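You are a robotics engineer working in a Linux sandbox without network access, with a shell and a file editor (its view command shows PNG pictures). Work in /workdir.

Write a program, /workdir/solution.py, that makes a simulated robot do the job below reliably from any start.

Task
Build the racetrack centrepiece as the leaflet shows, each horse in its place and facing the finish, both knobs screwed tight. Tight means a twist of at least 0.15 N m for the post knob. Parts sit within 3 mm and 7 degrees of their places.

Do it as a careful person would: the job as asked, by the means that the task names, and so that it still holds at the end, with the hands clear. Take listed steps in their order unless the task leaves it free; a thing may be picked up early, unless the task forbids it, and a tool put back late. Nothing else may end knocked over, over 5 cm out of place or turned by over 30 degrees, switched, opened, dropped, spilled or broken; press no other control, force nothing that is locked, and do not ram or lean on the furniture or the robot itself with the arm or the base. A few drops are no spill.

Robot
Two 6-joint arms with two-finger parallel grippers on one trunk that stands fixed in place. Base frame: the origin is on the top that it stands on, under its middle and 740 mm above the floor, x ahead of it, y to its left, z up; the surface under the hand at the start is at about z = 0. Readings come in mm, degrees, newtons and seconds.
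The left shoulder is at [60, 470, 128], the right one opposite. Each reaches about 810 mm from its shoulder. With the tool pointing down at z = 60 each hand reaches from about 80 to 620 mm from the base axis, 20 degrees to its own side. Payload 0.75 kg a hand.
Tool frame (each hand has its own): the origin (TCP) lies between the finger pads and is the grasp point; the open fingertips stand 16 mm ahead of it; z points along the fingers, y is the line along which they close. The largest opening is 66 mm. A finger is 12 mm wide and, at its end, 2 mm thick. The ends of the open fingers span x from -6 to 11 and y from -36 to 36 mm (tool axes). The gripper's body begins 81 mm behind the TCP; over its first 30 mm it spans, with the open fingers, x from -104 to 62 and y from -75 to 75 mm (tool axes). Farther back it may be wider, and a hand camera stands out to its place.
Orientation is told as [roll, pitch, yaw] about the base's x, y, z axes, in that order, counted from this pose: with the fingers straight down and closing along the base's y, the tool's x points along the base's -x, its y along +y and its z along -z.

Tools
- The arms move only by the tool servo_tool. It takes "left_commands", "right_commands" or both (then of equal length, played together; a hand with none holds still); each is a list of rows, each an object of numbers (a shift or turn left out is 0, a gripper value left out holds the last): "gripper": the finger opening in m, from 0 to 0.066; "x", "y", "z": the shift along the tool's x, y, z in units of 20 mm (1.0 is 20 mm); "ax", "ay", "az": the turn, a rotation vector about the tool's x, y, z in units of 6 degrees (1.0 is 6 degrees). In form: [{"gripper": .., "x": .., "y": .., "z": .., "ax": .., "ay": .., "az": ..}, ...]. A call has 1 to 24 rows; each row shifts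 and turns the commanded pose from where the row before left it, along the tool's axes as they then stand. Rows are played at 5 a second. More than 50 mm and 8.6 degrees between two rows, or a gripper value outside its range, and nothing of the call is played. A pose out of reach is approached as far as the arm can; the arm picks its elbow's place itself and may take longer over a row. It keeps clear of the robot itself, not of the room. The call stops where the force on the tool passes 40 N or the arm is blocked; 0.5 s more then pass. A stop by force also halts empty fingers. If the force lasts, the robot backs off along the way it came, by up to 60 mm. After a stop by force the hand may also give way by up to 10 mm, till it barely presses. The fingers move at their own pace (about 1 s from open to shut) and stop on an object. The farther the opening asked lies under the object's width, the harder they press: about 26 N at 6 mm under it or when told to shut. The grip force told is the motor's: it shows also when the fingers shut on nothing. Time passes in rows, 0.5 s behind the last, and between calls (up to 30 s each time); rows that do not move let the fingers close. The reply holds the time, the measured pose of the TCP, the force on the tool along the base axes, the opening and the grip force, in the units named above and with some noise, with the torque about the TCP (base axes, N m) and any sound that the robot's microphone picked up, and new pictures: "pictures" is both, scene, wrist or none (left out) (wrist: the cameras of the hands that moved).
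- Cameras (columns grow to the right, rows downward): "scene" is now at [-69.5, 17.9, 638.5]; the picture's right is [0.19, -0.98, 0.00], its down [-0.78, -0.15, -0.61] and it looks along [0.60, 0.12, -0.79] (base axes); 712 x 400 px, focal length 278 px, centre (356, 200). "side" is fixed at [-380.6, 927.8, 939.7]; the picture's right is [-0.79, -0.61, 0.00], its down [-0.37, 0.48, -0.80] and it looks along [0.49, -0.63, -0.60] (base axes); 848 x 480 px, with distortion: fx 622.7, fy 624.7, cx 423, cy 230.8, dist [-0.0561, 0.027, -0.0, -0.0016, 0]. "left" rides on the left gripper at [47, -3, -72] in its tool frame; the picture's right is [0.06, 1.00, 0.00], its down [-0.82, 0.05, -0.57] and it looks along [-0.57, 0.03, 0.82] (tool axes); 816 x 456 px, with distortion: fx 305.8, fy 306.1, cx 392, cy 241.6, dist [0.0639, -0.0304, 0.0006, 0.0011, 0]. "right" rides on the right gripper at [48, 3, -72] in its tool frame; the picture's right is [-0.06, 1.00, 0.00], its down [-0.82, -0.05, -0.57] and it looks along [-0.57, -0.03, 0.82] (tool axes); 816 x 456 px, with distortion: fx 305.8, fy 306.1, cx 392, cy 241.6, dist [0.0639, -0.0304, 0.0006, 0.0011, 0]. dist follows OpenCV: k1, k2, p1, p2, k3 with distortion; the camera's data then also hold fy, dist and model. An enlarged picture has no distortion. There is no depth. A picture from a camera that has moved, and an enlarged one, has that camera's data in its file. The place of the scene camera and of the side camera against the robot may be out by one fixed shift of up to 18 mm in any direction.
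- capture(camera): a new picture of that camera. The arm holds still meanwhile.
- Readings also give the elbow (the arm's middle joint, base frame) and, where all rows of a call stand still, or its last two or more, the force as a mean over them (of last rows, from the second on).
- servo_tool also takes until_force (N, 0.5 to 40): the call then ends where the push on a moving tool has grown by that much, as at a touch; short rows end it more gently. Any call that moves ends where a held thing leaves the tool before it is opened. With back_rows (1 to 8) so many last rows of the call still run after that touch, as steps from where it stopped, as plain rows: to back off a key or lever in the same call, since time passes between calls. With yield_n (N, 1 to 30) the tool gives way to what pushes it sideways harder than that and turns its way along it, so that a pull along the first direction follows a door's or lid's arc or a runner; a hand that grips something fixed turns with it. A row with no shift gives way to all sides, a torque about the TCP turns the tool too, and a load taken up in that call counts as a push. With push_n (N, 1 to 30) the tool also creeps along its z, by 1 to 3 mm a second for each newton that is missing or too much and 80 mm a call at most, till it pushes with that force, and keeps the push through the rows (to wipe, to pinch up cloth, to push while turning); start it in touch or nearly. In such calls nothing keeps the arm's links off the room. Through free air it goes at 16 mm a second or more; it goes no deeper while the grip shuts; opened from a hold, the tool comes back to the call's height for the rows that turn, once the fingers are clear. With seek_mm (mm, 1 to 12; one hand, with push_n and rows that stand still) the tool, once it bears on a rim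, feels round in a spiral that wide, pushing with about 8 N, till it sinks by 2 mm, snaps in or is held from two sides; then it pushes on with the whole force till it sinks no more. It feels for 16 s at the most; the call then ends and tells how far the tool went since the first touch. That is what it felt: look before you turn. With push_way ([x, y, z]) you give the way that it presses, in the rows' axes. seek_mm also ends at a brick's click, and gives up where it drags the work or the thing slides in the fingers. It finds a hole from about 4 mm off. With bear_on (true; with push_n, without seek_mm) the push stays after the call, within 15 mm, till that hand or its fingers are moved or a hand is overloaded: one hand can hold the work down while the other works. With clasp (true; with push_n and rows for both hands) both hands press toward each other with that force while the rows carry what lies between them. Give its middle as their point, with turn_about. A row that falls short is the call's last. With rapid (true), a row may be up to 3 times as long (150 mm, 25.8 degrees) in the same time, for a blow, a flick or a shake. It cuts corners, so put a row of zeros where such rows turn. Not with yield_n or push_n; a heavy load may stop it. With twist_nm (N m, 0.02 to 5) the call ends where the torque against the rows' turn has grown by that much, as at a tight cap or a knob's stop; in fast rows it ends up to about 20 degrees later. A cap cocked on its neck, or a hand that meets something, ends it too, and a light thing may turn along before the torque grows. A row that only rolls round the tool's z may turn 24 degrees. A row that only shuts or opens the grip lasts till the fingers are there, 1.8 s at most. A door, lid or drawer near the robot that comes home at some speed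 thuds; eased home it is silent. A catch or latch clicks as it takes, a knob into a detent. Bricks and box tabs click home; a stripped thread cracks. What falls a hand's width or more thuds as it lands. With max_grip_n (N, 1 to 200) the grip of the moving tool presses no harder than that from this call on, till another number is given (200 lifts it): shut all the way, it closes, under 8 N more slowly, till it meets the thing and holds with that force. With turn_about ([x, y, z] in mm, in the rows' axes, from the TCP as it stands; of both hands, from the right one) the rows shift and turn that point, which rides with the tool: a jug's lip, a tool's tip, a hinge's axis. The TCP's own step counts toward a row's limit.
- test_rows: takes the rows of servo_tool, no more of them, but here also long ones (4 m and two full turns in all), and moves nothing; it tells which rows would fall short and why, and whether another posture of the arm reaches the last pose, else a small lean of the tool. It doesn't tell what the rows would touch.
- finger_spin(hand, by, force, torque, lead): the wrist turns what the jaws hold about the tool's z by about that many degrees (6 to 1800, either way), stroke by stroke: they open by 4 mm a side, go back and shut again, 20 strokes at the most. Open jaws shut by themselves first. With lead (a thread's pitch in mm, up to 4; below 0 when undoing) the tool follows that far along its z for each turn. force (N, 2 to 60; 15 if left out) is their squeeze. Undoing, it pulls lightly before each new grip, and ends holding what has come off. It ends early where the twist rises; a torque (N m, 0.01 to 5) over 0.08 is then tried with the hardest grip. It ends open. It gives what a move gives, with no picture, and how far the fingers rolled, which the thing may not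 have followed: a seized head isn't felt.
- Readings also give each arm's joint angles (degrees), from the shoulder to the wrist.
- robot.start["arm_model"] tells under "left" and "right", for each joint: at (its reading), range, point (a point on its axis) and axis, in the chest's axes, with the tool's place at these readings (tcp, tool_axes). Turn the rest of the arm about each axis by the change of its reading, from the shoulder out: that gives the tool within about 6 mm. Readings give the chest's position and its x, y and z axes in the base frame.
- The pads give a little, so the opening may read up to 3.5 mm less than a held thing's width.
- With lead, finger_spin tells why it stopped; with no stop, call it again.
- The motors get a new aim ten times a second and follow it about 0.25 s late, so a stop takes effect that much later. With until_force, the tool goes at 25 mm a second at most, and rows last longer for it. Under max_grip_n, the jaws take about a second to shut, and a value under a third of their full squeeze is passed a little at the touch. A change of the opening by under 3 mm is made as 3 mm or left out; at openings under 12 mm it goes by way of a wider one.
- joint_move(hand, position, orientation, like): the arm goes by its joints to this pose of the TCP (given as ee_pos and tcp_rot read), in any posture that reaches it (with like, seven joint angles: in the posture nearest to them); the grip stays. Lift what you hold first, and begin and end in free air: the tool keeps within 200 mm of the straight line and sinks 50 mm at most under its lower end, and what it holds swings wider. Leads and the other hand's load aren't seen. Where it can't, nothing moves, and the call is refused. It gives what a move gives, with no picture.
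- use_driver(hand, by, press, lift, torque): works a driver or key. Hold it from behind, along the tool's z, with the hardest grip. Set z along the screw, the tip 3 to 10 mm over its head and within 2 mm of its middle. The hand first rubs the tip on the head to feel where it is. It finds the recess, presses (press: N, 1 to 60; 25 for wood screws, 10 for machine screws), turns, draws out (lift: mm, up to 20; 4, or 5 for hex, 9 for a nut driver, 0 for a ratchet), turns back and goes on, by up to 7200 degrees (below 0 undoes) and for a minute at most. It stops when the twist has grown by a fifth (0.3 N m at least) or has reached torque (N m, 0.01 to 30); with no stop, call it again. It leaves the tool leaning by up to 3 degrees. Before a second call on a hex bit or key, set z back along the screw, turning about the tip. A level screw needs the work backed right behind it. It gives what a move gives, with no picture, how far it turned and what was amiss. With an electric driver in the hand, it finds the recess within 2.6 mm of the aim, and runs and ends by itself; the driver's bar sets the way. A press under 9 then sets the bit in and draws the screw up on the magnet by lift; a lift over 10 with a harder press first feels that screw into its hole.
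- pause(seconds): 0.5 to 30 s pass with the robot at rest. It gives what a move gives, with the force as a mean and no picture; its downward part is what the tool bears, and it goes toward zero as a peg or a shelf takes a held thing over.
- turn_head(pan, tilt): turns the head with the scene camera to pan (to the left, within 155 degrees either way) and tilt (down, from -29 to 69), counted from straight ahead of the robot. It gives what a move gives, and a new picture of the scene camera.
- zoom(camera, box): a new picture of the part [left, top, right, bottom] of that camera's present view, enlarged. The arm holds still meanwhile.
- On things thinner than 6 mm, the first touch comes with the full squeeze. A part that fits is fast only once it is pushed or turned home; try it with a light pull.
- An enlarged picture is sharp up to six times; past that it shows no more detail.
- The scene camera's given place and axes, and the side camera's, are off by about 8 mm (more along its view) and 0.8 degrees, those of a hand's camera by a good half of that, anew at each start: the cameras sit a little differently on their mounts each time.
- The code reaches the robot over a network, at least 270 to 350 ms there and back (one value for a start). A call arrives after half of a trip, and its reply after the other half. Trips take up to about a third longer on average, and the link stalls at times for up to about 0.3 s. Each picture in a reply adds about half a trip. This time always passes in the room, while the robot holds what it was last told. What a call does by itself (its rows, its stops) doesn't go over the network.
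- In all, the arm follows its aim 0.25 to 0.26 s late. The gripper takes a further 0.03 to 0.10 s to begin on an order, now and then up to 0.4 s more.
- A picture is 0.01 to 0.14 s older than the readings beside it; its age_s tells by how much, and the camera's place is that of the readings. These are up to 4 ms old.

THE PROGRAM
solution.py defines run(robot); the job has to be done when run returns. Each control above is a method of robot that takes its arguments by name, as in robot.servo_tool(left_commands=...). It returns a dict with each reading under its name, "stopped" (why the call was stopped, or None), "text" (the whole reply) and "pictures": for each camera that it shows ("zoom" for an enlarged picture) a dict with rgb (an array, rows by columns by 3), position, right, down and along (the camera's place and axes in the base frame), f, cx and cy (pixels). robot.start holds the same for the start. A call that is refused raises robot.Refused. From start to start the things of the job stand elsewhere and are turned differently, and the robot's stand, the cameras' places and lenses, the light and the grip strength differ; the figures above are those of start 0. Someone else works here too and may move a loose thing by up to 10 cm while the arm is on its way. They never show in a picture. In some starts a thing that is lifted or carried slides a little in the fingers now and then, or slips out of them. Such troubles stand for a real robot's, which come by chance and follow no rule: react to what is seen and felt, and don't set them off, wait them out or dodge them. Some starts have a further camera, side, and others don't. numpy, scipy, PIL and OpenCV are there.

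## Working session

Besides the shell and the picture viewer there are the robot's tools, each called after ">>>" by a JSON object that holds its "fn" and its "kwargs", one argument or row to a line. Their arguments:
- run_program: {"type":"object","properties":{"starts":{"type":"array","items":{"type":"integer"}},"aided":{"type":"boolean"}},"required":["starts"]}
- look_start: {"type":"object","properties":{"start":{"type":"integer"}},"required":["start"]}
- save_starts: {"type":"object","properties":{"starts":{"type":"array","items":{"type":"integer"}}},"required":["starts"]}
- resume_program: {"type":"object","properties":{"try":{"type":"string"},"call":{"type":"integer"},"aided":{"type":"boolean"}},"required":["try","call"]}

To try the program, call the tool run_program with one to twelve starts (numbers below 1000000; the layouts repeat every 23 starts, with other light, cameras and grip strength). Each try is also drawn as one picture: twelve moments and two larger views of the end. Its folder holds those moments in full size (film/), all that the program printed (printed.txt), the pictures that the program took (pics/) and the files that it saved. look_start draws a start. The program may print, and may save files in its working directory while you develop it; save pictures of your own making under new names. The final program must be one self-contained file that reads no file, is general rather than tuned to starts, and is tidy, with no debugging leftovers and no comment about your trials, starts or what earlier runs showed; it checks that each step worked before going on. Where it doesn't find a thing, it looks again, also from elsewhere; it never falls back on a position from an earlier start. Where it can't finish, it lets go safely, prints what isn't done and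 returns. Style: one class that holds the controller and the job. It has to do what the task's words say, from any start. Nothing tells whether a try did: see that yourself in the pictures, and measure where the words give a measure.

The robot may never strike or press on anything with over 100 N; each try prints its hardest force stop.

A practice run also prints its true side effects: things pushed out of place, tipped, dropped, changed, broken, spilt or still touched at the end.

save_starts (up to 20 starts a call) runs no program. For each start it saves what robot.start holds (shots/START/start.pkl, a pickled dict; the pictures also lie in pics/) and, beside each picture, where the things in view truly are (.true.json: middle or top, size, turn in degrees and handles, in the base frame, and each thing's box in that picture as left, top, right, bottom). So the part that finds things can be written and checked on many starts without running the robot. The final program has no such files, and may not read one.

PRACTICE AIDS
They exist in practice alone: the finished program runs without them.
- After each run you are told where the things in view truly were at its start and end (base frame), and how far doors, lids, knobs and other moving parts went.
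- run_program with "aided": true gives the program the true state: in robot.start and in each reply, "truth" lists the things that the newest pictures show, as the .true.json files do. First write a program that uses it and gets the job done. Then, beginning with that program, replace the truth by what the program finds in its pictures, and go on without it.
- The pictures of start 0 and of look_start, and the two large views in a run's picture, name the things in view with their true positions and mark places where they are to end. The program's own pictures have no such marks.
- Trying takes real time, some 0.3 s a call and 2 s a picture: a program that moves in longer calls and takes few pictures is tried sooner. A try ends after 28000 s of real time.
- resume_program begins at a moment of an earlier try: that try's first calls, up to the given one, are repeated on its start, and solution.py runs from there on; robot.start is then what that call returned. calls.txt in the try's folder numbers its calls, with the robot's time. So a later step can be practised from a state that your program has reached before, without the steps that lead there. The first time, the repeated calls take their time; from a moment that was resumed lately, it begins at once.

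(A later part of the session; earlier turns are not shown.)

```bash
cd /workdir && cat src/03_vision.py
```

```text
# ---------------------------------------------------------------- laying shapes over pictures

# Hue (middle, spread), saturation (least, most) and value (least, most).
PAINTS = {
    "red": ((0, 18), (0.35, 2), (0.08, 2)), "blue": ((222, 24), (0.3, 2), (0.1, 2)),
    "purple": ((285, 36), (0.24, 2), (0.08, 2)), "yellow": ((46, 11), (0.62, 2), (0.25, 2)),
    "leaves": ((105, 50), (0.25, 2), (0.06, 0.62)), "black": ((0, 200), (-1, 0.5), (-1, 0.36)),
    "white": ((0, 200), (-1, 0.36), (0.3, 2)), "gold": ((40, 14), (0.45, 2), (0.08, 2)),
    "grass": ((110, 35), (0.3, 2), (0.15, 2)), "wood": ((30, 14), (0.32, 0.75), (0.2, 2)),
    "tray": ((0, 200), (0.29, 2), (0.1, 2)), "dark": ((0, 200), (-1, 2), (-1, 0.3)), "steel": ((0, 200), (-1, 2), (-1, 2)),
    "roses": ((65, 85), (0.25, 2), (0.06, 0.7)), "stone": ((0, 200), (-1, 0.48), (0.12, 2)),
    "lacquer": ((0, 200), (-1, 0.75), (-1, 0.6)), "bore": ((0, 200), (-1, 2), (-1, 0.5))}
SCATTER = np.r_[np.zeros((1, 6)), np.random.default_rng(0).normal(size=(239, 6))]


def enters(shape, pose, origin, targets, margin=0.0):
    """Where each ray from the origin first meets a shape, as a share of the way to its target; inf for a miss."""
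    planes = shape.planes @ inv(pose)
    height = planes[:, :3] @ origin + planes[:, 3] - margin
    slope = (targets - origin) @ planes[:, :3].T
    with np.errstate(divide="ignore", invalid="ignore"):
        share = -height / slope
    first = np.maximum.reduceat(np.where(slope < 0, share, 0), shape.starts, 1)
    last = np.minimum.reduceat(np.where(slope >= 0, share, np.inf), shape.starts, 1)
    return np.where((first > 0) & (first < last), first, np.inf).min(1)


def in_sight(origin, points, screens):
    """Which points none of the (shape, pose, margin) screens hides."""
    free = np.ones(len(points), bool)
    if len(points):
        rays = unit(points - origin)
        for shape, pose, margin in screens:
            centre = carry(pose, shape.middle) - origin
            near = free & (norm(centre - rays * np.maximum(rays @ centre, 0)[:, None], axis=1) < shape.radius + margin)
            if near.any():
                free[near] = enters(shape, pose, origin, points[near], margin) > 1
    return free


def outline(shape, pose, view, screens=(), count=320):
    """Points on what the view shows of a shape's outline, with their outward directions."""
    camera = view.pose[:3, 3]
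    facing = shape.sides @ np.r_[carry(inv(pose), camera), 1] > 0
    sharp = shape.sharp & (norm(pose[:3, 3] - camera) < 120)
    rim = np.flatnonzero(facing.any(1) & (sharp | ~facing.all(1)))
    ends = carry(pose, shape.edges[rim])
    along = ends[:, 1] - ends[:, 0]
    reach = np.cumsum(norm(np.cross(along, unit(ends[:, 0] - camera)), axis=1))
    spacing = max(reach[-1] / count, 0.8)
    marks = np.arange(spacing / 2, reach[-1], spacing)
    edge = np.searchsorted(reach, marks)
    points = ends[edge, 1] - along[edge] * ((reach[edge] - marks) / np.diff(reach, prepend=0)[edge])[:, None]
    outward = unit(np.cross(along[edge], points - camera))
    outward *= np.sign(np.sum(outward * (shape.sides[rim[edge], :, :3].sum(1) @ pose[:3, :3].T), 1))[:, None]
    keep = enters(shape, pose, camera, points + 0.4 * outward) >= np.where(
        sharp[rim[edge]], 1 - 1.2 / norm(points - camera, axis=1), np.inf)
    whole = max(keep.sum(), 1)
    keep &= in_picture(view, project(view, points), 4) & (unit(points - camera) @ view.pose[:3, 2] > 0.55)
    keep[keep] = in_sight(camera, points[keep], screens)
    return Record(points=points[keep], outward=outward[keep], along=unit(along[edge][keep]),
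                  paints=shape.paints[rim[edge]][keep], share=keep.sum() / whole, spacing=spacing)


def paint_match(rgb, paint):
    """From 0 to 1, how well colours agree with a paint."""
    hue, saturation, value = np.moveaxis(cv2.cvtColor(rgb.astype(np.float32) / 255, cv2.COLOR_RGB2HSV), -1, 0)
    (middle, spread), *ranges = PAINTS[paint]
    match = np.clip((spread - np.abs((hue - middle + 180) % 360 - 180)) / 8 + 0.5, 0, 1)
    for level, (low, high) in zip((saturation, value), ranges):
        match *= np.clip(np.minimum(level - low, high - level) / 0.1 + 0.5, 0, 1)
    return match


def edge_lines(view, shape, pose, screens, reach, count, grain):
    """Looks across a shape's outline in a view; gives the edges met, in mm outwards, and how much each counts."""
    rim = outline(shape, pose, view, screens, count)
    if len(rim.points) < 6:
        return None
    pixels = project(view, rim.points)
    along = unit(project(view, rim.points + 0.1 * rim.along) - pixels)
    across = along[:, ::-1] * (1, -1)
    scale = np.sum((project(view, rim.points + 0.1 * rim.outward) - pixels) * across, 1) / 0.1
    across, scale = across * np.sign(scale)[:, None], np.maximum(np.abs(scale), 0.05)
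    half = int(min(reach * np.median(scale), 45)) + 6
    steps = np.arange(-half, half + 1.0)
    spots = pixels[:, None] + steps[:, None] * across[:, None]
    colours = sum(sample(view.rgb, spots + side * along[:, None]).astype(np.float32) for side in (-1.2, 0, 1.2)) / 3
    colours = (colours[:, :-2] + 2 * colours[:, 1:-1] + colours[:, 2:]) / 4
    jump = norm(colours[:, 2:] - colours[:, :-2], axis=2)
    before, here, after = jump[:, 1:-3], jump[:, 2:-2], jump[:, 3:-1]
    inner, outer = colours[:, :-6], colours[:, 6:]
    contrast = here / ((inner + outer).mean(2) / 2 + 30)
    weight = ((here > before) & (here >= after)) * contrast ** 2 / (contrast ** 2 + 0.07 ** 2)
    weight *= in_picture(view, spots[:, 4:-4], 2)
    for paint in set(rim.paints):
        weight[rim.paints == paint] *= 0.45 + 0.55 * paint_match(inner[rim.paints == paint], paint)
    place = (steps[4:-4] + 0.5 * (before - after) / np.minimum(before - 2 * here + after, -1e-6)) / scale[:, None]
    best = np.argsort(-weight, 1)[:, :6]
    rim.place, rim.weight = np.take_along_axis(place, best, 1), np.take_along_axis(weight, best, 1)
    rim.grain = np.maximum(grain, 0.8 / scale)
    return rim


def settle(slopes, place, weight, grain, prior, reach):
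    """The step, in units of its doubt, that brings the outline onto the most edges.

    Points that alone tell about some way to move, such as the ends of a bar, get a louder voice."""
    count, size = slopes.shape
    firmness, ways = np.linalg.eigh(slopes.T @ slopes + np.eye(size))
    voice = np.sum((slopes @ ways) ** 2 / firmness, 1)
    voice = 0.5 / count + 0.5 * voice / voice.sum()

    def support(steps, blur):
        gap = place - (steps @ slopes.T)[..., None]
        return weight * np.exp(-0.5 * gap ** 2 / (grain[:, None] ** 2 + blur ** 2))

    def worth(steps, blur):
        return support(steps, blur).max(-1) @ voice - 0.008 * np.sum((steps + prior) ** 2, -1)

    def descend(steps, blurs):
        for blur in blurs:
            shares = support(steps, blur)
            shares /= shares.sum(-1, keepdims=True) + 0.15
            trust = 0.15 / (grain ** 2 + blur ** 2)
            stiffness = np.einsum("kn,ni,nj->kij", shares.sum(-1) * trust, slopes, slopes) + np.eye(size)
            pull = ((shares * place).sum(-1) * trust) @ slopes - prior
            steps = np.linalg.solve(stiffness, pull[..., None])[..., 0]
        best = worth(steps, 0).argmax()
        return steps[best], inv(stiffness[best])

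    trials = SCATTER[:int(np.clip(reach * 30, 8, len(SCATTER))), :size]
    trials = trials * min(1, reach / 2.5 / np.sqrt(np.mean(np.sum(slopes ** 2, 1))))
    step, spread = descend(trials[np.argsort(-worth(trials, reach / 7))[:4]], np.geomspace(reach / 5, 0.1, 7))
    if reach > 3:
        scans = step + ways.T[:, None] * np.linspace(-3, 3, 25)[:, None]
        peaks = scans[np.arange(size), worth(scans, reach / 20).argmax(1)]
        step, spread = descend(np.r_[[step], peaks], (0.7, 0.4, 0.2, 0.1))
    return step, support(step, 0.3).max(-1), voice, spread


def fit_together(members, looks, doubt, pivot, passes=3, count=260, least_grain=0.4):
    """The motion that brings (shape, pose) members onto their outlines in (view, screens) looks.

    doubt holds six spreads, in mm and degrees, along and about the axes of the pivot frame."""
    doubt = np.asarray(doubt, float)
    free = doubt > 0
    radius = max(shape.radius for shape, _ in members)
    reach = 2.5 * np.hypot(doubt[:3].max(), np.radians(doubt[3:].max()) * radius * 0.8)
    total, found = np.zeros(6), Record(move=np.eye(4), score=0.0, share=0.0, spread=doubt, scores=[])
    for _ in range(passes):
        rims = [edge_lines(view, shape, found.move @ pose, [screen for screen in screens if screen[1] is not pose],
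                           reach, count, least_grain) for view, screens in looks for shape, pose in members]
        seen = [rim for rim in rims if rim is not None]
        if not seen:
            return Record(move=np.eye(4), score=0.0, share=0.0, spread=doubt, scores=[])
        points, outward, place, weight, grain = (np.concatenate([getattr(rim, name) for rim in seen])
                                                 for name in ("points", "outward", "place", "weight", "grain"))
        points, outward = carry(inv(pivot), points) - total[:3], outward @ pivot[:3, :3]
        slopes = (np.c_[outward, np.radians(np.cross(points, outward))] * doubt)[:, free]
        step, support, voice, spread = settle(slopes, place, weight, grain, total[free] / doubt[free], reach)
        total[free] += step * doubt[free]
        found.move, found.score = pivot @ motion(total) @ inv(pivot), support @ voice
        found.share, found.spread = max(rim.share for rim in seen), np.zeros(6)
        found.spread[free] = np.sqrt(np.diag(spread)) * doubt[free]
        found.scores = [(len(part), round(float(part.mean()), 2)) for part in np.split(support, np.cumsum([len(rim.points) for rim in seen])[:-1])]
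        reach = max(reach / 2.5, 1.5)
    return found


def fit_shape(shape, pose, looks, doubt, pivot=None, **options):
    pivot = shift(*carry(pose, shape.middle)) if pivot is None else pivot
    found = fit_together([(shape, pose)], looks, doubt, pivot, **options)
    found.pose = found.move @ pose
    return found


def stamp(image, view, corners, value):
    """Paints a convex solid's place in a view."""
    if carry(inv(view.pose), corners)[:, 2].min() > 5:
        cv2.fillConvexPoly(image, cv2.convexHull(project(view, corners).clip(-9999, 9999).astype(np.int32)), value)


def paint_map(view, paint, known, grounds=None):
    """Where a view shows a paint outside the known (shape, pose) pairs and, given grounds, unlike what lies round it."""
    rgb = cv2.GaussianBlur(view.rgb, (0, 0), 0.8)
    found = paint_match(rgb, paint) * view.mask
    if grounds is not None:
        shrink = min(view.pose[2, 3] / view.focal[0] / 5, 1)
        ground = cv2.medianBlur(cv2.resize(rgb, None, fx=shrink, fy=shrink, interpolation=cv2.INTER_AREA), 21)
        ground = cv2.resize(ground, rgb.shape[1::-1]).astype(np.float32)
        labels = np.zeros(rgb.shape[:2], np.uint8)
        for label, corners in enumerate(grounds, 1):
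            stamp(labels, view, corners, label)
        for label in np.unique(labels[labels > 0]):
            ground[labels == label] = np.median(rgb[labels == label], 0)
        unlike = norm(rgb - ground, axis=2) / (ground.mean(2) + 30)
        found *= np.clip(unlike / np.where(labels > 0, 0.3, 0.12) - 0.7, 0, 1)
    for shape, pose in known:
        for solid in shape.solids:
            stamp(found, view, carry(pose, solid), 0)
    return found


def changed_since(view, earlier):
    """The view, masked to where it differs from an earlier one of the same camera."""
    new, old = (cv2.GaussianBlur(rgb.astype(np.float32), (0, 0), 1.5) + 1 for rgb in (view.rgb, earlier.rgb))
    old *= np.median((new / old)[::8, ::8], (0, 1))
    return Record(**{**vars(view), "mask": np.clip(norm(new - old, axis=2) / (old.mean(2) + 30) / 0.12 - 1, 0, 1)})


def right_way_up(pose, looks):
    """The banner's pose, turned over if its lettering reads upside down in the (view, screens) looks."""
    x = np.arange(-46, 46.1, 0.5)
    letters = np.stack(np.broadcast_arrays(x, -9, np.arange(7, 20, 2)[:, None]), -1)
    vote = 0.0
    for (view, screens), face in product(looks, pose @ KINDS["banner"].symmetry):
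        points = carry(face, letters)
        seen = in_picture(view, project(view, points[3])) & in_sight(view.pose[:3, 3], points[3], screens)
        if unit(face[:3, 3] - view.pose[:3, 3]) @ face[:3, 1] > 0.2 and seen.mean() > 0.5:
            ink = sample(view.rgb, project(view, points))[:, seen, 1].mean(0)
            for way in (1, -1):
                strokes = np.abs(x[seen, None] - way * STEMS - np.arange(-3, 3.1, 0.5)[:, None, None]).min(2) < 1.9
                vote += way * np.corrcoef(ink, strokes)[0, 1:].max()
    return pose @ frame(turn(0, 180), (0, 0, 26)) if vote < -0.15 else pose


def resting(kind, rest, place, floor):
    """The pose of a part that is turned by rest and lies on a floor with its middle over a place."""
    height = floor - (kind.shape.corners @ rest.T)[:, 2].min()
    return frame(rest, np.r_[np.asarray(place)[:2] - (rest @ kind.shape.middle)[:2], height])


def placings(kind, view, found, seed, floor):
    """Poses near a point in which a part would cover the most of a paint map, each with a handicap for rare rests."""
    span = max(kind.shape.radius / 3, 6)
    shifts = np.stack(np.meshgrid(*[np.linspace(-span, span, min(int(span / 2.5), 8) * 2 + 1)] * 2, 0), -1).reshape(-1, 3)
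    trials = []
    for order, rest in enumerate(kind.rests):
        plugged = floor > 0 and rest[2, 2] > 0.99
        pose = resting(kind, rest, (0, 0), floor - kind.foot * plugged)
        centre = carry(pose, kind.centre)
        place = onto_level(view, project(view, seed), centre[2])[0] * (1, 1, 0)
        sweep = 360 / len(kind.symmetry) if abs(rest[2, 2]) > 0.99 else 360
        poses = frame(turn(2, np.arange(0, sweep, min(400 / kind.shape.radius, 24))), place) @ shift(*-centre[:2]) @ pose
        cover = sample(found, project(view, carry(poses, kind.core)[:, None] + shifts[:, None])).mean(2)
        cover -= 0.001 * norm(shifts, axis=1)
        for k in np.argsort(-cover.max(1))[:15 if kind.round else 4]:
            trials.append((cover[k].max(), shift(*shifts[cover[k].argmax()]) @ poses[k], 0.1 * (order > 0)))
    most = max(trial[0] for trial in trials)
    return [trial[1:] for trial in trials if trial[0] > max(0.3, 0.75 * most)]


def tumblings(kind, maps, point, count=600):
    """Poses of any attitude near a point in which a part covers the most of several (view, paint map) pairs."""
    chance = np.random.default_rng(0)

    def cover(poses):
        return sum(sample(found, project(view, carry(poses, kind.core[:60] - kind.centre))).mean(1) for view, found in maps)

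    poses = frame(Rotation.random(count, 0).as_matrix(), chance.normal(point, 8, (count, 3)))
    covers = cover(poses)
    for size in np.geomspace(10, 1, 50):
        trials = poses @ motion(chance.normal(0, np.repeat([size, np.degrees(size / kind.shape.radius)], 3), (count, 6)))
        gains = cover(trials) - covers
        poses[gains > 0], covers = trials[gains > 0], covers + np.maximum(gains, 0)
    return poses[np.argsort(-covers)[:80]] @ shift(*-kind.centre)
```

```bash
cd /workdir && cat src/10_core.py src/20_calib.py
```

```text
class Builder:
    """Holds the controller and the job."""

    def __init__(self, robot):
        self.robot = robot
        self.reading = dict(robot.start)
        self.arm = {hand: self.describe_arm(hand) for hand in HANDS}
        self.board = None
        self.scene_pose = None
        self.sightings = []
        self.parts = [Record(name=name, kind=KINDS[name], pose=None, last=None, examined=False, plugged=False,
                             step=None, tight=False) for name, *_ in STEPS]
        self.trays = []
        self.failed = []
        self.bench = self.leaflet = self.first_view = None

    # ------------------------------------------------------------ talking to the robot

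    def call(self, control, **arguments):
        try:
            reply = getattr(self.robot, control)(**arguments)
        except self.robot.Refused as refusal:
            print("  REFUSED", control, str(refusal)[:150])  #D
            raise Trouble(f"{control} was refused: {refusal}") from refusal
        self.reading.update(reply)
        if "the commanded pose is now the measured one" in reply["text"]:
            for hand in HANDS:
                if hand + "_commands" in arguments or arguments.get("hand") == hand:
                    self.arm[hand].command = self.read_pose(hand)
        return reply

    def read_pose(self, hand):
        angles = Rotation.from_euler("xyz", self.reading[hand + "_tcp_rot"], degrees=True)
        return frame(angles.as_matrix() @ TOOL_DOWN, self.reading[hand + "_ee_pos"])

    def read_joints(self, hand):
        """The motors' angles; those worked out from the tool's pose are the finer ones."""
        told = np.array(self.reading[hand + "_joint angles"])[JOINTS]
        fine = self.inverse(hand, self.read_pose(hand))
        return fine if np.all(np.abs(fine - told) < 1.0) else told

    def opening(self, hand):
        return self.reading[hand + "_gripper_width"]

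    # ------------------------------------------------------------ kinematics

    def describe_arm(self, hand):
        start = self.robot.start
        model = start["arm_model"][hand]
        point, at = np.array(model["point"]), model["at"]
        upper = point[3] - point[1]
        ahead = np.cross(model["axis"][1], (0, 0, 1))
        arm = Record(
            side=np.sign(model["axis"][0][2]), shoulder=point[1] + start["chest position"],
            upper=norm(upper), fore=norm(point[5] - point[3]), hand=norm(point[5] - model["tcp"]),
            bend=np.degrees(np.arctan2(upper @ ahead, upper[2])) - at[1],
            limits=np.array(model["range"])[JOINTS].T,
            offsets=np.zeros(6), sag=np.zeros(3), picture=start["pictures"][hand],
            told_mount=inv(self.read_pose(hand)) @ told_pose(start["pictures"][hand]),
            command=self.read_pose(hand), held=None)
        arm.mount = arm.told_mount
        return arm

    def links(self, hand, joints):
        """Elbow, wrist and tool frame for joint angles (any leading shape)."""
        arm = self.arm[hand]
        q = np.moveaxis(np.asarray(joints, float), -1, 0)
        waist = turn(2, arm.side * q[0])
        elbow = arm.shoulder + (waist @ turn(1, q[1] + arm.bend))[..., 2] * arm.upper
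        forearm = waist @ turn(1, q[1] + q[2] - 90)
        wrist = elbow + forearm[..., 0] * arm.fore
        tool = forearm @ turn(0, arm.side * q[3]) @ turn(1, q[4]) @ turn(0, arm.side * q[5]) @ TOOL_ON_WRIST
        return elbow, wrist, frame(tool, wrist + tool[..., 2] * arm.hand)

    def forward(self, hand, joints):
        return self.links(hand, joints)[2]

    def inverse(self, hand, pose):
        """Joint angles for tool frames, elbow up and wrist bent down; NaN out of reach."""
        arm = self.arm[hand]
        wrist = pose[..., :3, 3] - pose[..., :3, 2] * arm.hand - arm.shoulder
        span, waist = norm(wrist, axis=-1), heading(wrist)
        with np.errstate(invalid="ignore"):
            fold = np.arccos((span ** 2 - arm.upper ** 2 - arm.fore ** 2) / (2 * arm.upper * arm.fore))
            rise = np.arccos((span ** 2 + arm.upper ** 2 - arm.fore ** 2) / (2 * span * arm.upper))
        shoulder = np.degrees(np.arccos(wrist[..., 2] / span) - rise) - arm.bend
        elbow = np.degrees(fold) + arm.bend
        forearm = turn(2, waist) @ turn(1, shoulder + elbow - 90)
        rest = np.swapaxes(forearm, -1, -2) @ pose[..., :3, :3] @ TOOL_ON_WRIST.T
        return np.stack([arm.side * waist, shoulder, elbow,
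                         arm.side * np.degrees(np.arctan2(rest[..., 1, 0], -rest[..., 2, 0])),
                         np.degrees(np.arccos(np.clip(rest[..., 0, 0], -1, 1))),
                         arm.side * np.degrees(np.arctan2(rest[..., 0, 1], rest[..., 0, 2]))], -1)

    def joint_error(self, hand, joints, offsets=None, sag=None):
        """How far the links stand from the motors' readings: fixed offsets and sag under their weight."""
        arm = self.arm[hand]
        offsets, sag = (arm.offsets, arm.sag) if offsets is None else (offsets, sag)
        elbow, wrist, tool = self.links(hand, joints)
        out = unit((wrist - arm.shoulder) * (1, 1, 0))
        middle = (wrist + tool[..., :3, 3]) / 2
        error = np.broadcast_to(offsets, np.shape(joints)).copy()
        error[..., 1] += sag[0] * (np.sum((middle - arm.shoulder) * out, -1) - 450) / 450
        error[..., 2] += sag[1] * (np.sum((middle - elbow) * out, -1) - 290) / 290
        error[..., 4] += sag[2] * np.sum(tool[..., :3, 2] * out, -1)
        return error

    def joints(self, hand):
        """The links' true angles."""
        motors = self.read_joints(hand)
        return motors + self.joint_error(hand, motors)

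    def tool(self, hand):
        """The tool's true frame."""
        return self.forward(hand, self.joints(hand))

    # ------------------------------------------------------------ moving

    def rows_to(self, hand, aims, grip=None):
        """servo_tool rows that lead the commanded pose through these motor angles."""
        arm = self.arm[hand]
        rows = []
        for target in self.forward(hand, aims):
            whole = amount(inv(arm.command) @ target)
            pieces = int(max(norm(whole[:3]) / 49, norm(whole[3:]) / 8.5)) + 1
            for pose in blend(arm.command, target, np.arange(1, pieces + 1) / pieces):
                rows.append(row_between(arm.command, pose))
                arm.command = pose
        if grip is not None:
            rows[0]["gripper"] = float(np.clip(grip, 0, WIDEST)) / 1000
        return rows

    def permitted(self, hand, tools):
        """Whether the robot, which keeps its hands off its own body, would take a hand through these tool frames."""
        arm, postures = self.arm[hand], self.inverse(hand, tools)
        if norm((tools[:, :3, 3] - arm.shoulder)[:, :2], axis=1).min() > 280:
            return True
        aims = self.with_lag(hand, np.r_[np.linspace(self.joints(hand), postures[0], 12)[1:], postures[1:]])
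        poses = [arm.command, *self.forward(hand, aims)]
        rows = [row_between(*pair) for pair in zip(poses, poses[1:])]
        return "fall short" not in self.call("test_rows", **{hand + "_commands": rows})["text"]

    def restart_command(self, hand, joints):
        """A short move by the joints, after which the commanded pose is exactly known; tells whether it was made."""
        arm = self.arm[hand]
        aim = self.with_lag(hand, [joints])[-1]
        before, arm.command = arm.command, self.forward(hand, aim)
        angles = Rotation.from_matrix(arm.command[:3, :3] @ TOOL_DOWN).as_euler("xyz", degrees=True)
        try:
            self.call("joint_move", hand=hand, position=arm.command[:3, 3].tolist(), orientation=angles.tolist(),
                      like=np.insert(aim, 2, 0).tolist())
        except Trouble:
            arm.command = before
            return False
        return True

    def nudge(self, hand, pose):
        """Moves the tool by a few millimetres through free air, as exactly as the arm can."""
        joints = self.inverse(hand, pose)
        if np.isnan(joints).any() or not self.restart_command(hand, joints):
            self.glide(hand, pose, speed=5, rest=1)

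    def friction(self, hand, joints):
        """How far the aims have to lead the motors to bear the arm's weight, and how much more to move them."""
        arm = self.arm[hand]
        elbow, wrist, tool = self.links(hand, joints)
        out = unit((wrist - arm.shoulder) * (1, 1, 0))
        levers = np.array([elbow - arm.shoulder, wrist - elbow, tool[:3, 3] - wrist]) @ out / 300
        load = np.array([0, levers @ (1, 0.75, 0.3), levers @ (0, 0.32, 0.15), 0, 0.35 * levers[2], 0])
        return -load, np.array([0.17, 0.33 + 0.6 * abs(load[1]), 0.41, 0.22, 0.21, 0.22])

    def with_lag(self, hand, path):
        """Motor aims that make the links follow a path in spite of friction; the first only takes up the slack."""
        path = np.asarray(path, float)
        wanted = path - self.joint_error(hand, path - self.arm[hand].offsets)
        stands = self.read_joints(hand)
        weight, drag = self.friction(hand, stands)
        way = np.zeros(6)
        aims = [stands + weight + 0.8 * drag * np.clip((wanted[0] - stands) / 0.1, -1, 1)]
        for angles in wanted:
            moves = np.abs(angles - stands) > 0.06
            way = np.where(moves, np.sign(angles - stands), way)
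            stands = np.where(moves | (way * (angles - stands) > 0), angles, stands)
            weight, drag = self.friction(hand, stands)
            aims.append(stands + weight + way * drag)
        return np.array(aims)

    def follow(self, hand, path, grip=None, rest=0, picture=False, **options):
        """Plays a path of true joint angles, one a row."""
        arm = self.arm[hand]
        if np.isnan(path).any():
            raise Trouble(f"the {hand} arm does not reach")
        rows = self.rows_to(hand, self.with_lag(hand, path), grip) + [{}] * rest
        while rows:
            batch, rows = rows[:24], rows[24:]
            extra = {"pictures": "wrist"} if picture and not rows else {}
            reply = self.call("servo_tool", **{hand + "_commands": batch}, **options, **extra)
            short = "out of reach" in reply["text"]
            if short:
                self.failed.append((hand, arm.command))
            if short or reply["stopped"]:
                self.restart_command(hand, self.joints(hand))
                break
        self.check_hold(hand)
        if short:
            raise Trouble(f"the {hand} arm fell short")
        return reply

    def check_hold(self, hand):
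        arm = self.arm[hand]
        if arm.held and self.opening(hand) < 0.3 * arm.held.width:
            part, arm.held = arm.held.part, None
            raise Trouble(f"the {part.name} slipped out", lost=part)

    def pace(self, hand, waypoints, speed=40.0, spin=8.0):
        """Cuts a path of joint angles into rows of at most speed mm and spin degrees, easing in and out."""
        waypoints = np.asarray(waypoints, float)
        if np.isnan(waypoints).any():
            raise Trouble(f"the {hand} arm does not reach")
        fine = np.concatenate([np.linspace(a, b, 12, endpoint=False) for a, b in zip(waypoints, waypoints[1:])]
                              + [waypoints[-1:]])
        poses = self.forward(hand, fine)
        steps = amount(inv(poses[:-1]) @ poses[1:])
        cost = np.max([norm(steps[:, :3], axis=1) / speed, norm(steps[:, 3:], axis=1) / spin,
                       np.abs(np.diff(fine, axis=0)).max(1) / (1.8 * spin)], 0)
        done = np.r_[0, np.cumsum(cost + 1e-9)]
        if done[-1] > 2:
            marks = np.r_[np.linspace(0.5, done[-1] - 0.6, int(np.ceil(done[-1] - 1.1)) + 1), done[-1] - 0.12, done[-1]]
        else:
            marks = np.linspace(0, done[-1], int(np.ceil(done[-1])) + 1)[1:]
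        return np.stack([np.interp(marks, done, column) for column in fine.T], -1)

    def swing(self, hand, *waypoints, speed=40.0, spin=8.0, **options):
        """Moves by the joints through waypoints."""
        return self.follow(hand, self.pace(hand, [self.joints(hand), *waypoints], speed, spin), **options)

    def line(self, hand, start, end):
        """Joint angles along the tool's straight way between two frames."""
        step = amount(inv(start) @ end)
        count = int(max(norm(step[:3]) / 15, norm(step[3:]) / 8)) + 1
        return self.inverse(hand, blend(start, end, np.arange(1, count + 1) / count))

    def glide(self, hand, pose, speed=12.0, spin=4.0, **options):
        """Moves the tool straight to a frame."""
        return self.swing(hand, *self.line(hand, self.tool(hand), pose), speed=speed, spin=spin, **options)

    def roll(self, hand, degrees):
        """Turns the last joint alone."""
        count = int(abs(degrees) / 23) + 1
        self.arm[hand].command = self.arm[hand].command @ frame(turn(2, degrees))
        return self.call("servo_tool", **{hand + "_commands": [{"az": float(degrees) / count / 6}] * count})

    def grip(self, hand, width, **options):
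        return self.call("servo_tool", **{hand + "_commands": [{"gripper": float(np.clip(width, 0, WIDEST)) / 1000}]},
                         **options)

    # ------------------------------------------------------------ finding the board and calibrating on it

    def scene_view(self, reply, key):
        picture = reply["pictures"][key]
        return make_view(picture, told_pose(picture) if self.scene_pose is None else self.scene_pose)

    def hand_view(self, hand, picture):
        return make_view(picture, self.tool(hand) @ self.arm[hand].mount)

    def wrist_view(self, hand, reply=None):
        reply = reply if reply and hand in reply.get("pictures", {}) else self.call("capture", camera=hand)
        return self.hand_view(hand, reply["pictures"][hand])

    def zoom(self, camera, points, margin=1.15):
        """An enlarged picture that holds these points."""
        whole = self.overview if camera == "scene" else self.hand_view(camera, self.arm[camera].picture)
        pixels = project(whole, points)
        size = np.array(whole.rgb.shape[1::-1])
        half = np.clip((np.ptp(pixels, axis=0) * margin / size).max(), 1 / 6, 1) * size / 2
        middle = np.clip((pixels.min(0) + pixels.max(0)) / 2, half, size - half)
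        box = np.r_[np.floor(middle - half), np.ceil(middle + half)].clip(0, np.r_[size, size])
        return make_view(self.call("zoom", camera=camera, box=[int(edge) for edge in box])["pictures"]["zoom"], whole.pose)

    def rough_board(self, view):
        """Lays the two green strips of the board over a whole scene picture."""
        red, green, blue = np.moveaxis(view.rgb.astype(np.float32), -1, 0)
        grass = cv2.GaussianBlur(((green - np.maximum(red, blue)) > 0.1 * (green + 20)).astype(np.float32), (0, 0), 1.2)
        x, y = (grid.ravel() for grid in np.meshgrid(np.arange(BOARD_X[0] - 30, BOARD_X[1] + 30, 14),
                                                     np.arange(BOARD_Y[0] - 30, BOARD_Y[1] + 30, 10)))
        strips = ((x > BOARD_X[0]) & (x < BOARD_X[1]) & (y > BOARD_Y[0]) & (y < BOARD_Y[1]) & (np.abs(y) > TRACK_Y))
        spots = onto_level(view, np.argwhere(grass > 0.8)[:, ::-1], BOARD_HEIGHT) if (grass > 0.8).any() else []
        if len(spots) < 50:
            return None
        middle = (np.mean(BOARD_X), np.mean(BOARD_Y), 0)
        best = np.r_[np.median(spots, 0)[:2], 0]
        for reach, step, swing, swing_step in ((120, 20, 180, 12), (24, 6, 12, 3), (6, 2, 3, 1)):
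            shifts = np.arange(-reach, reach + 1, step)
            trials = best + np.stack(np.meshgrid(shifts, shifts, np.arange(-swing, swing + 1, swing_step)), -1).reshape(-1, 3)
            poses = frame(turn(2, trials[:, 2]), np.c_[trials[:, :2], np.full(len(trials), BOARD_HEIGHT)]) @ shift(*np.negative(middle))
            scores = np.concatenate([sample(grass, project(view, carry(part, np.c_[x, y, 0 * x]))) @ (2.0 * strips - 1)
                                     for part in np.array_split(poses, 20)])
            best = trials[scores.argmax()]
        return poses[scores.argmax()] if scores.max() > 0.4 * strips.sum() else None

    def camera_by_holes(self, view, slack, widest=31):
        """The camera's frame in the board's, from the holes in its picture; slack is the prediction's doubt in mm."""
        spots = dark_spots(view.rgb, widest)
        holes = carry(self.board, HOLES)
        if len(spots) < 6:
            return None
        seen = onto_level(view, spots, self.board[2, 3])[:, :2]
        spot, hole = np.nonzero(norm(seen[:, None] - holes[:, :2], axis=2) < slack)
        best = (0, None)
        for angle in np.linspace(-1, 1, 5) * slack / 8:
            for scale in 1 + np.linspace(-1, 1, 5) * slack / 450:
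                laid = (holes[None, :, :2] - holes[hole, None, :2]) @ turn(2, angle)[:2, :2].T * scale + seen[spot, None]
                gaps = norm(laid[:, :, None] - seen, axis=3)
                scores = np.maximum(0, 1 - gaps.min(2) / 8).sum(1)
                if len(scores) and scores.max() > best[0]:
                    best = (scores.max(), gaps[scores.argmax()])
        if best[1] is None:
            return None
        gaps, limit, step = best[1], 7, np.zeros(6)
        for limit_after in (8, 4, 2, 1.2, 1.0):
            found = gaps.min(1) < limit
            if found.sum() < 5:
                return None
            points, pixels = holes[found], spots[gaps.argmin(1)[found]]
            result = least_squares(lambda s: (project(view, points, view.pose @ motion(s)) - pixels).ravel(),
                                   step, loss="soft_l1", f_scale=0.3)
            step = result.x
            gaps, limit = norm(project(view, holes, view.pose @ motion(step))[:, None] - spots, axis=2), limit_after
        found = gaps.min(1) < limit
        if found.sum() < 8 or np.linalg.svd(holes[found] - holes[found].mean(0))[1][1] < 60:
            return None
        return Record(pose=inv(self.board) @ view.pose @ motion(step), doubt=0.3 ** 2 * inv(result.jac.T @ result.jac))

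    def find_board(self):
        """Turns the head to the board and ties the scene camera to it."""
        for pan, tilt in ((None, None), (0, 55), (25, 55), (-25, 55), (0, 40), (0, 68)):
            self.scene_pose = None
            reply = self.call("capture", camera="scene") if pan is None else self.call("turn_head", pan=pan, tilt=tilt)
            view = self.scene_view(reply, "scene")
            self.board = self.rough_board(view)
            if self.board is None:
                continue
            towards = carry(self.board, (-140, -40, 0)) - view.pose[:3, 3]
            self.overview = self.scene_view(self.call("turn_head", pan=float(heading(towards)), tilt=58.0), "scene")
            corners = [(x, y, 0) for x in BOARD_X for y in BOARD_Y]
            camera = self.camera_by_holes(self.zoom("scene", carry(self.board, corners), 1.05), 40, 21)
            if camera is not None:
                self.scene_on_board = camera.pose
                self.overview.pose = self.scene_pose = self.board @ self.scene_on_board
                return
        raise Trouble("the board was not found")

    def solve_calibration(self):
        """Fits joint offsets, sag, camera mounts and the board's place to all sightings of the board."""
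        first = self.board
        doubt = np.r_[8, 8, 8, 1, np.tile([1, 1.2, 1.5, 4, 4, 4, 4, 4, 7, 0.4, 0.4, 0.4, 0.5, 0.5, 0.5], 2)]
        doubt[:4] = (40, 40, 0.7, 5)
        groups = {hand: [np.array(column) for column in zip(*[s[1:] for s in self.sightings if s[0] == hand])]
                  for hand in HANDS}

        def unpack(values):
            board = shift(z=BOARD_HEIGHT - first[2, 3]) @ first @ motion(np.r_[values[:3], 0, 0, values[3]])
            return board, dict(zip(HANDS, values[4:].reshape(2, -1)))

        def misfit(values):
            board, arms = unpack(values)
            out = [values / doubt]
            for hand, own in arms.items():
                if groups[hand]:
                    motors, cameras, weights = groups[hand]
                    tools = self.forward(hand, motors + self.joint_error(hand, motors, own[:6], own[12:]))
                    gap = amount(inv(tools @ self.arm[hand].told_mount @ motion(own[6:12])) @ board @ cameras)
                    out.append((weights @ gap[..., None]).ravel())
            return np.concatenate(out)

        result = least_squares(misfit, np.zeros(len(doubt)), loss="soft_l1", f_scale=2.0, x_scale=doubt)
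        self.board, arms = unpack(result.x)
        for hand, own in arms.items():
            arm = self.arm[hand]
            arm.offsets, arm.mount, arm.sag = own[:6], arm.told_mount @ motion(own[6:12]), own[12:]
        self.overview.pose = self.scene_pose = self.board @ self.scene_on_board
        return result

    def tool_frame(self, hand, point, lean=0.0, bearing=0.0, roll=0.0):
        """A tool frame at a point; the fingers lean towards a bearing counted from the arm's own line."""
        along = heading(np.asarray(point, float) - self.arm[hand].shoulder)
        return frame(turn(2, along + bearing) @ turn(1, -lean) @ turn(2, roll - bearing) @ TOOL_DOWN, point)

    def parked(self, hand):
        """A posture beside the work in which the hand's camera watches the board, once that has been found."""
        arm = self.arm[hand]
        if self.board is None:
            return self.inverse(hand, self.tool_frame(hand, arm.shoulder * (1, 1, 0) + (270, 0, 300), 10))
        middle = carry(self.board, (-130, 0, 0))
        side = np.sign(arm.shoulder[1])
        point = np.array([330, side * max(abs(arm.shoulder[1]), side * middle[1] + 430), 280])
        lean = angle_between(middle - point - (0, 0, 70), (0, 0, -1)) - 40
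        return self.inverse(hand, frame(turn(2, heading(middle - point)) @ turn(1, -lean) @ TOOL_DOWN, point))

    def park(self, hand):
        """Takes a hand out of the other's way and out of the scene camera's."""
        if np.abs(self.joints(hand) - self.parked(hand)).max() > 6:
            self.travel(hand, self.parked(hand), None if self.arm[hand].held else WIDEST)

    def wake(self, hand):
        """Draws the arm in from wherever it starts."""
        parked = self.parked(hand)
        self.swing(hand, np.r_[self.joints(hand)[0], parked[1:]], parked, grip=WIDEST)
        self.restart_command(hand, parked)

    def note_sighting(self, hand, view):
        """Adds a hand camera's view of the board to the calibration."""
        camera = self.camera_by_holes(view, 50 if sum(s[0] == hand for s in self.sightings) < 2 else 25)
        if camera is not None:
            wobble = np.diag(np.square([0.5, 0.5, 0.5, 0.1, 0.1, 0.1]))
            self.sightings.append((hand, self.read_joints(hand), camera.pose, inv(np.linalg.cholesky(camera.doubt + wobble))))
            self.solve_calibration()
        print("  sighting", hand, None if camera is None else amount(inv(view.pose) @ self.board @ camera.pose), None if camera is None else amount(inv(self.tool(hand) @ self.arm[hand].mount) @ self.board @ camera.pose))  #D

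    def calibrate(self, hand):
        """Looks at the board from a spread of postures, near and far."""
        arm = self.arm[hand]
        foot, side = arm.shoulder * (1, 1, 0), arm.side
        middle = carry(self.board, (-130, 0, 0))
        full, bearing = norm((middle - foot)[:2]), heading(middle - foot)
        poses = []
        for short, aside, height, lean, way, roll in (
                (100, 0, 230, 0, 0, 0), (60, 0, 150, 20, 0, 50), (10, -4, 130, 25, 40, 110), (40, 5, 140, 25, 90, 20),
                (170, 3, 170, 0, 0, -20), (30, -5, 130, 25, -80, -60), (0, 0, 140, 30, -20, -120), (130, 0, 190, 25, 0, 0)):
            span = min(full - short, 525 + 160 * np.sin(np.radians(lean)) * np.cos(np.radians(way)))
            point = foot + turn(2, bearing + aside) @ (span, 0, height)
            poses.append(self.tool_frame(hand, point, lean, way * side, roll * side))
        for joints in self.inverse(hand, np.array(poses)):
            if np.isnan(joints).any() or joints[4] < 22:
                continue
            reply = self.swing(hand, joints, rest=1, picture=True)
            self.note_sighting(hand, self.wrist_view(hand, reply))
        self.swing(hand, self.parked(hand), rest=2)
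        self.note_sighting(hand, self.zoom(hand, carry(self.board, HOLES)))
```

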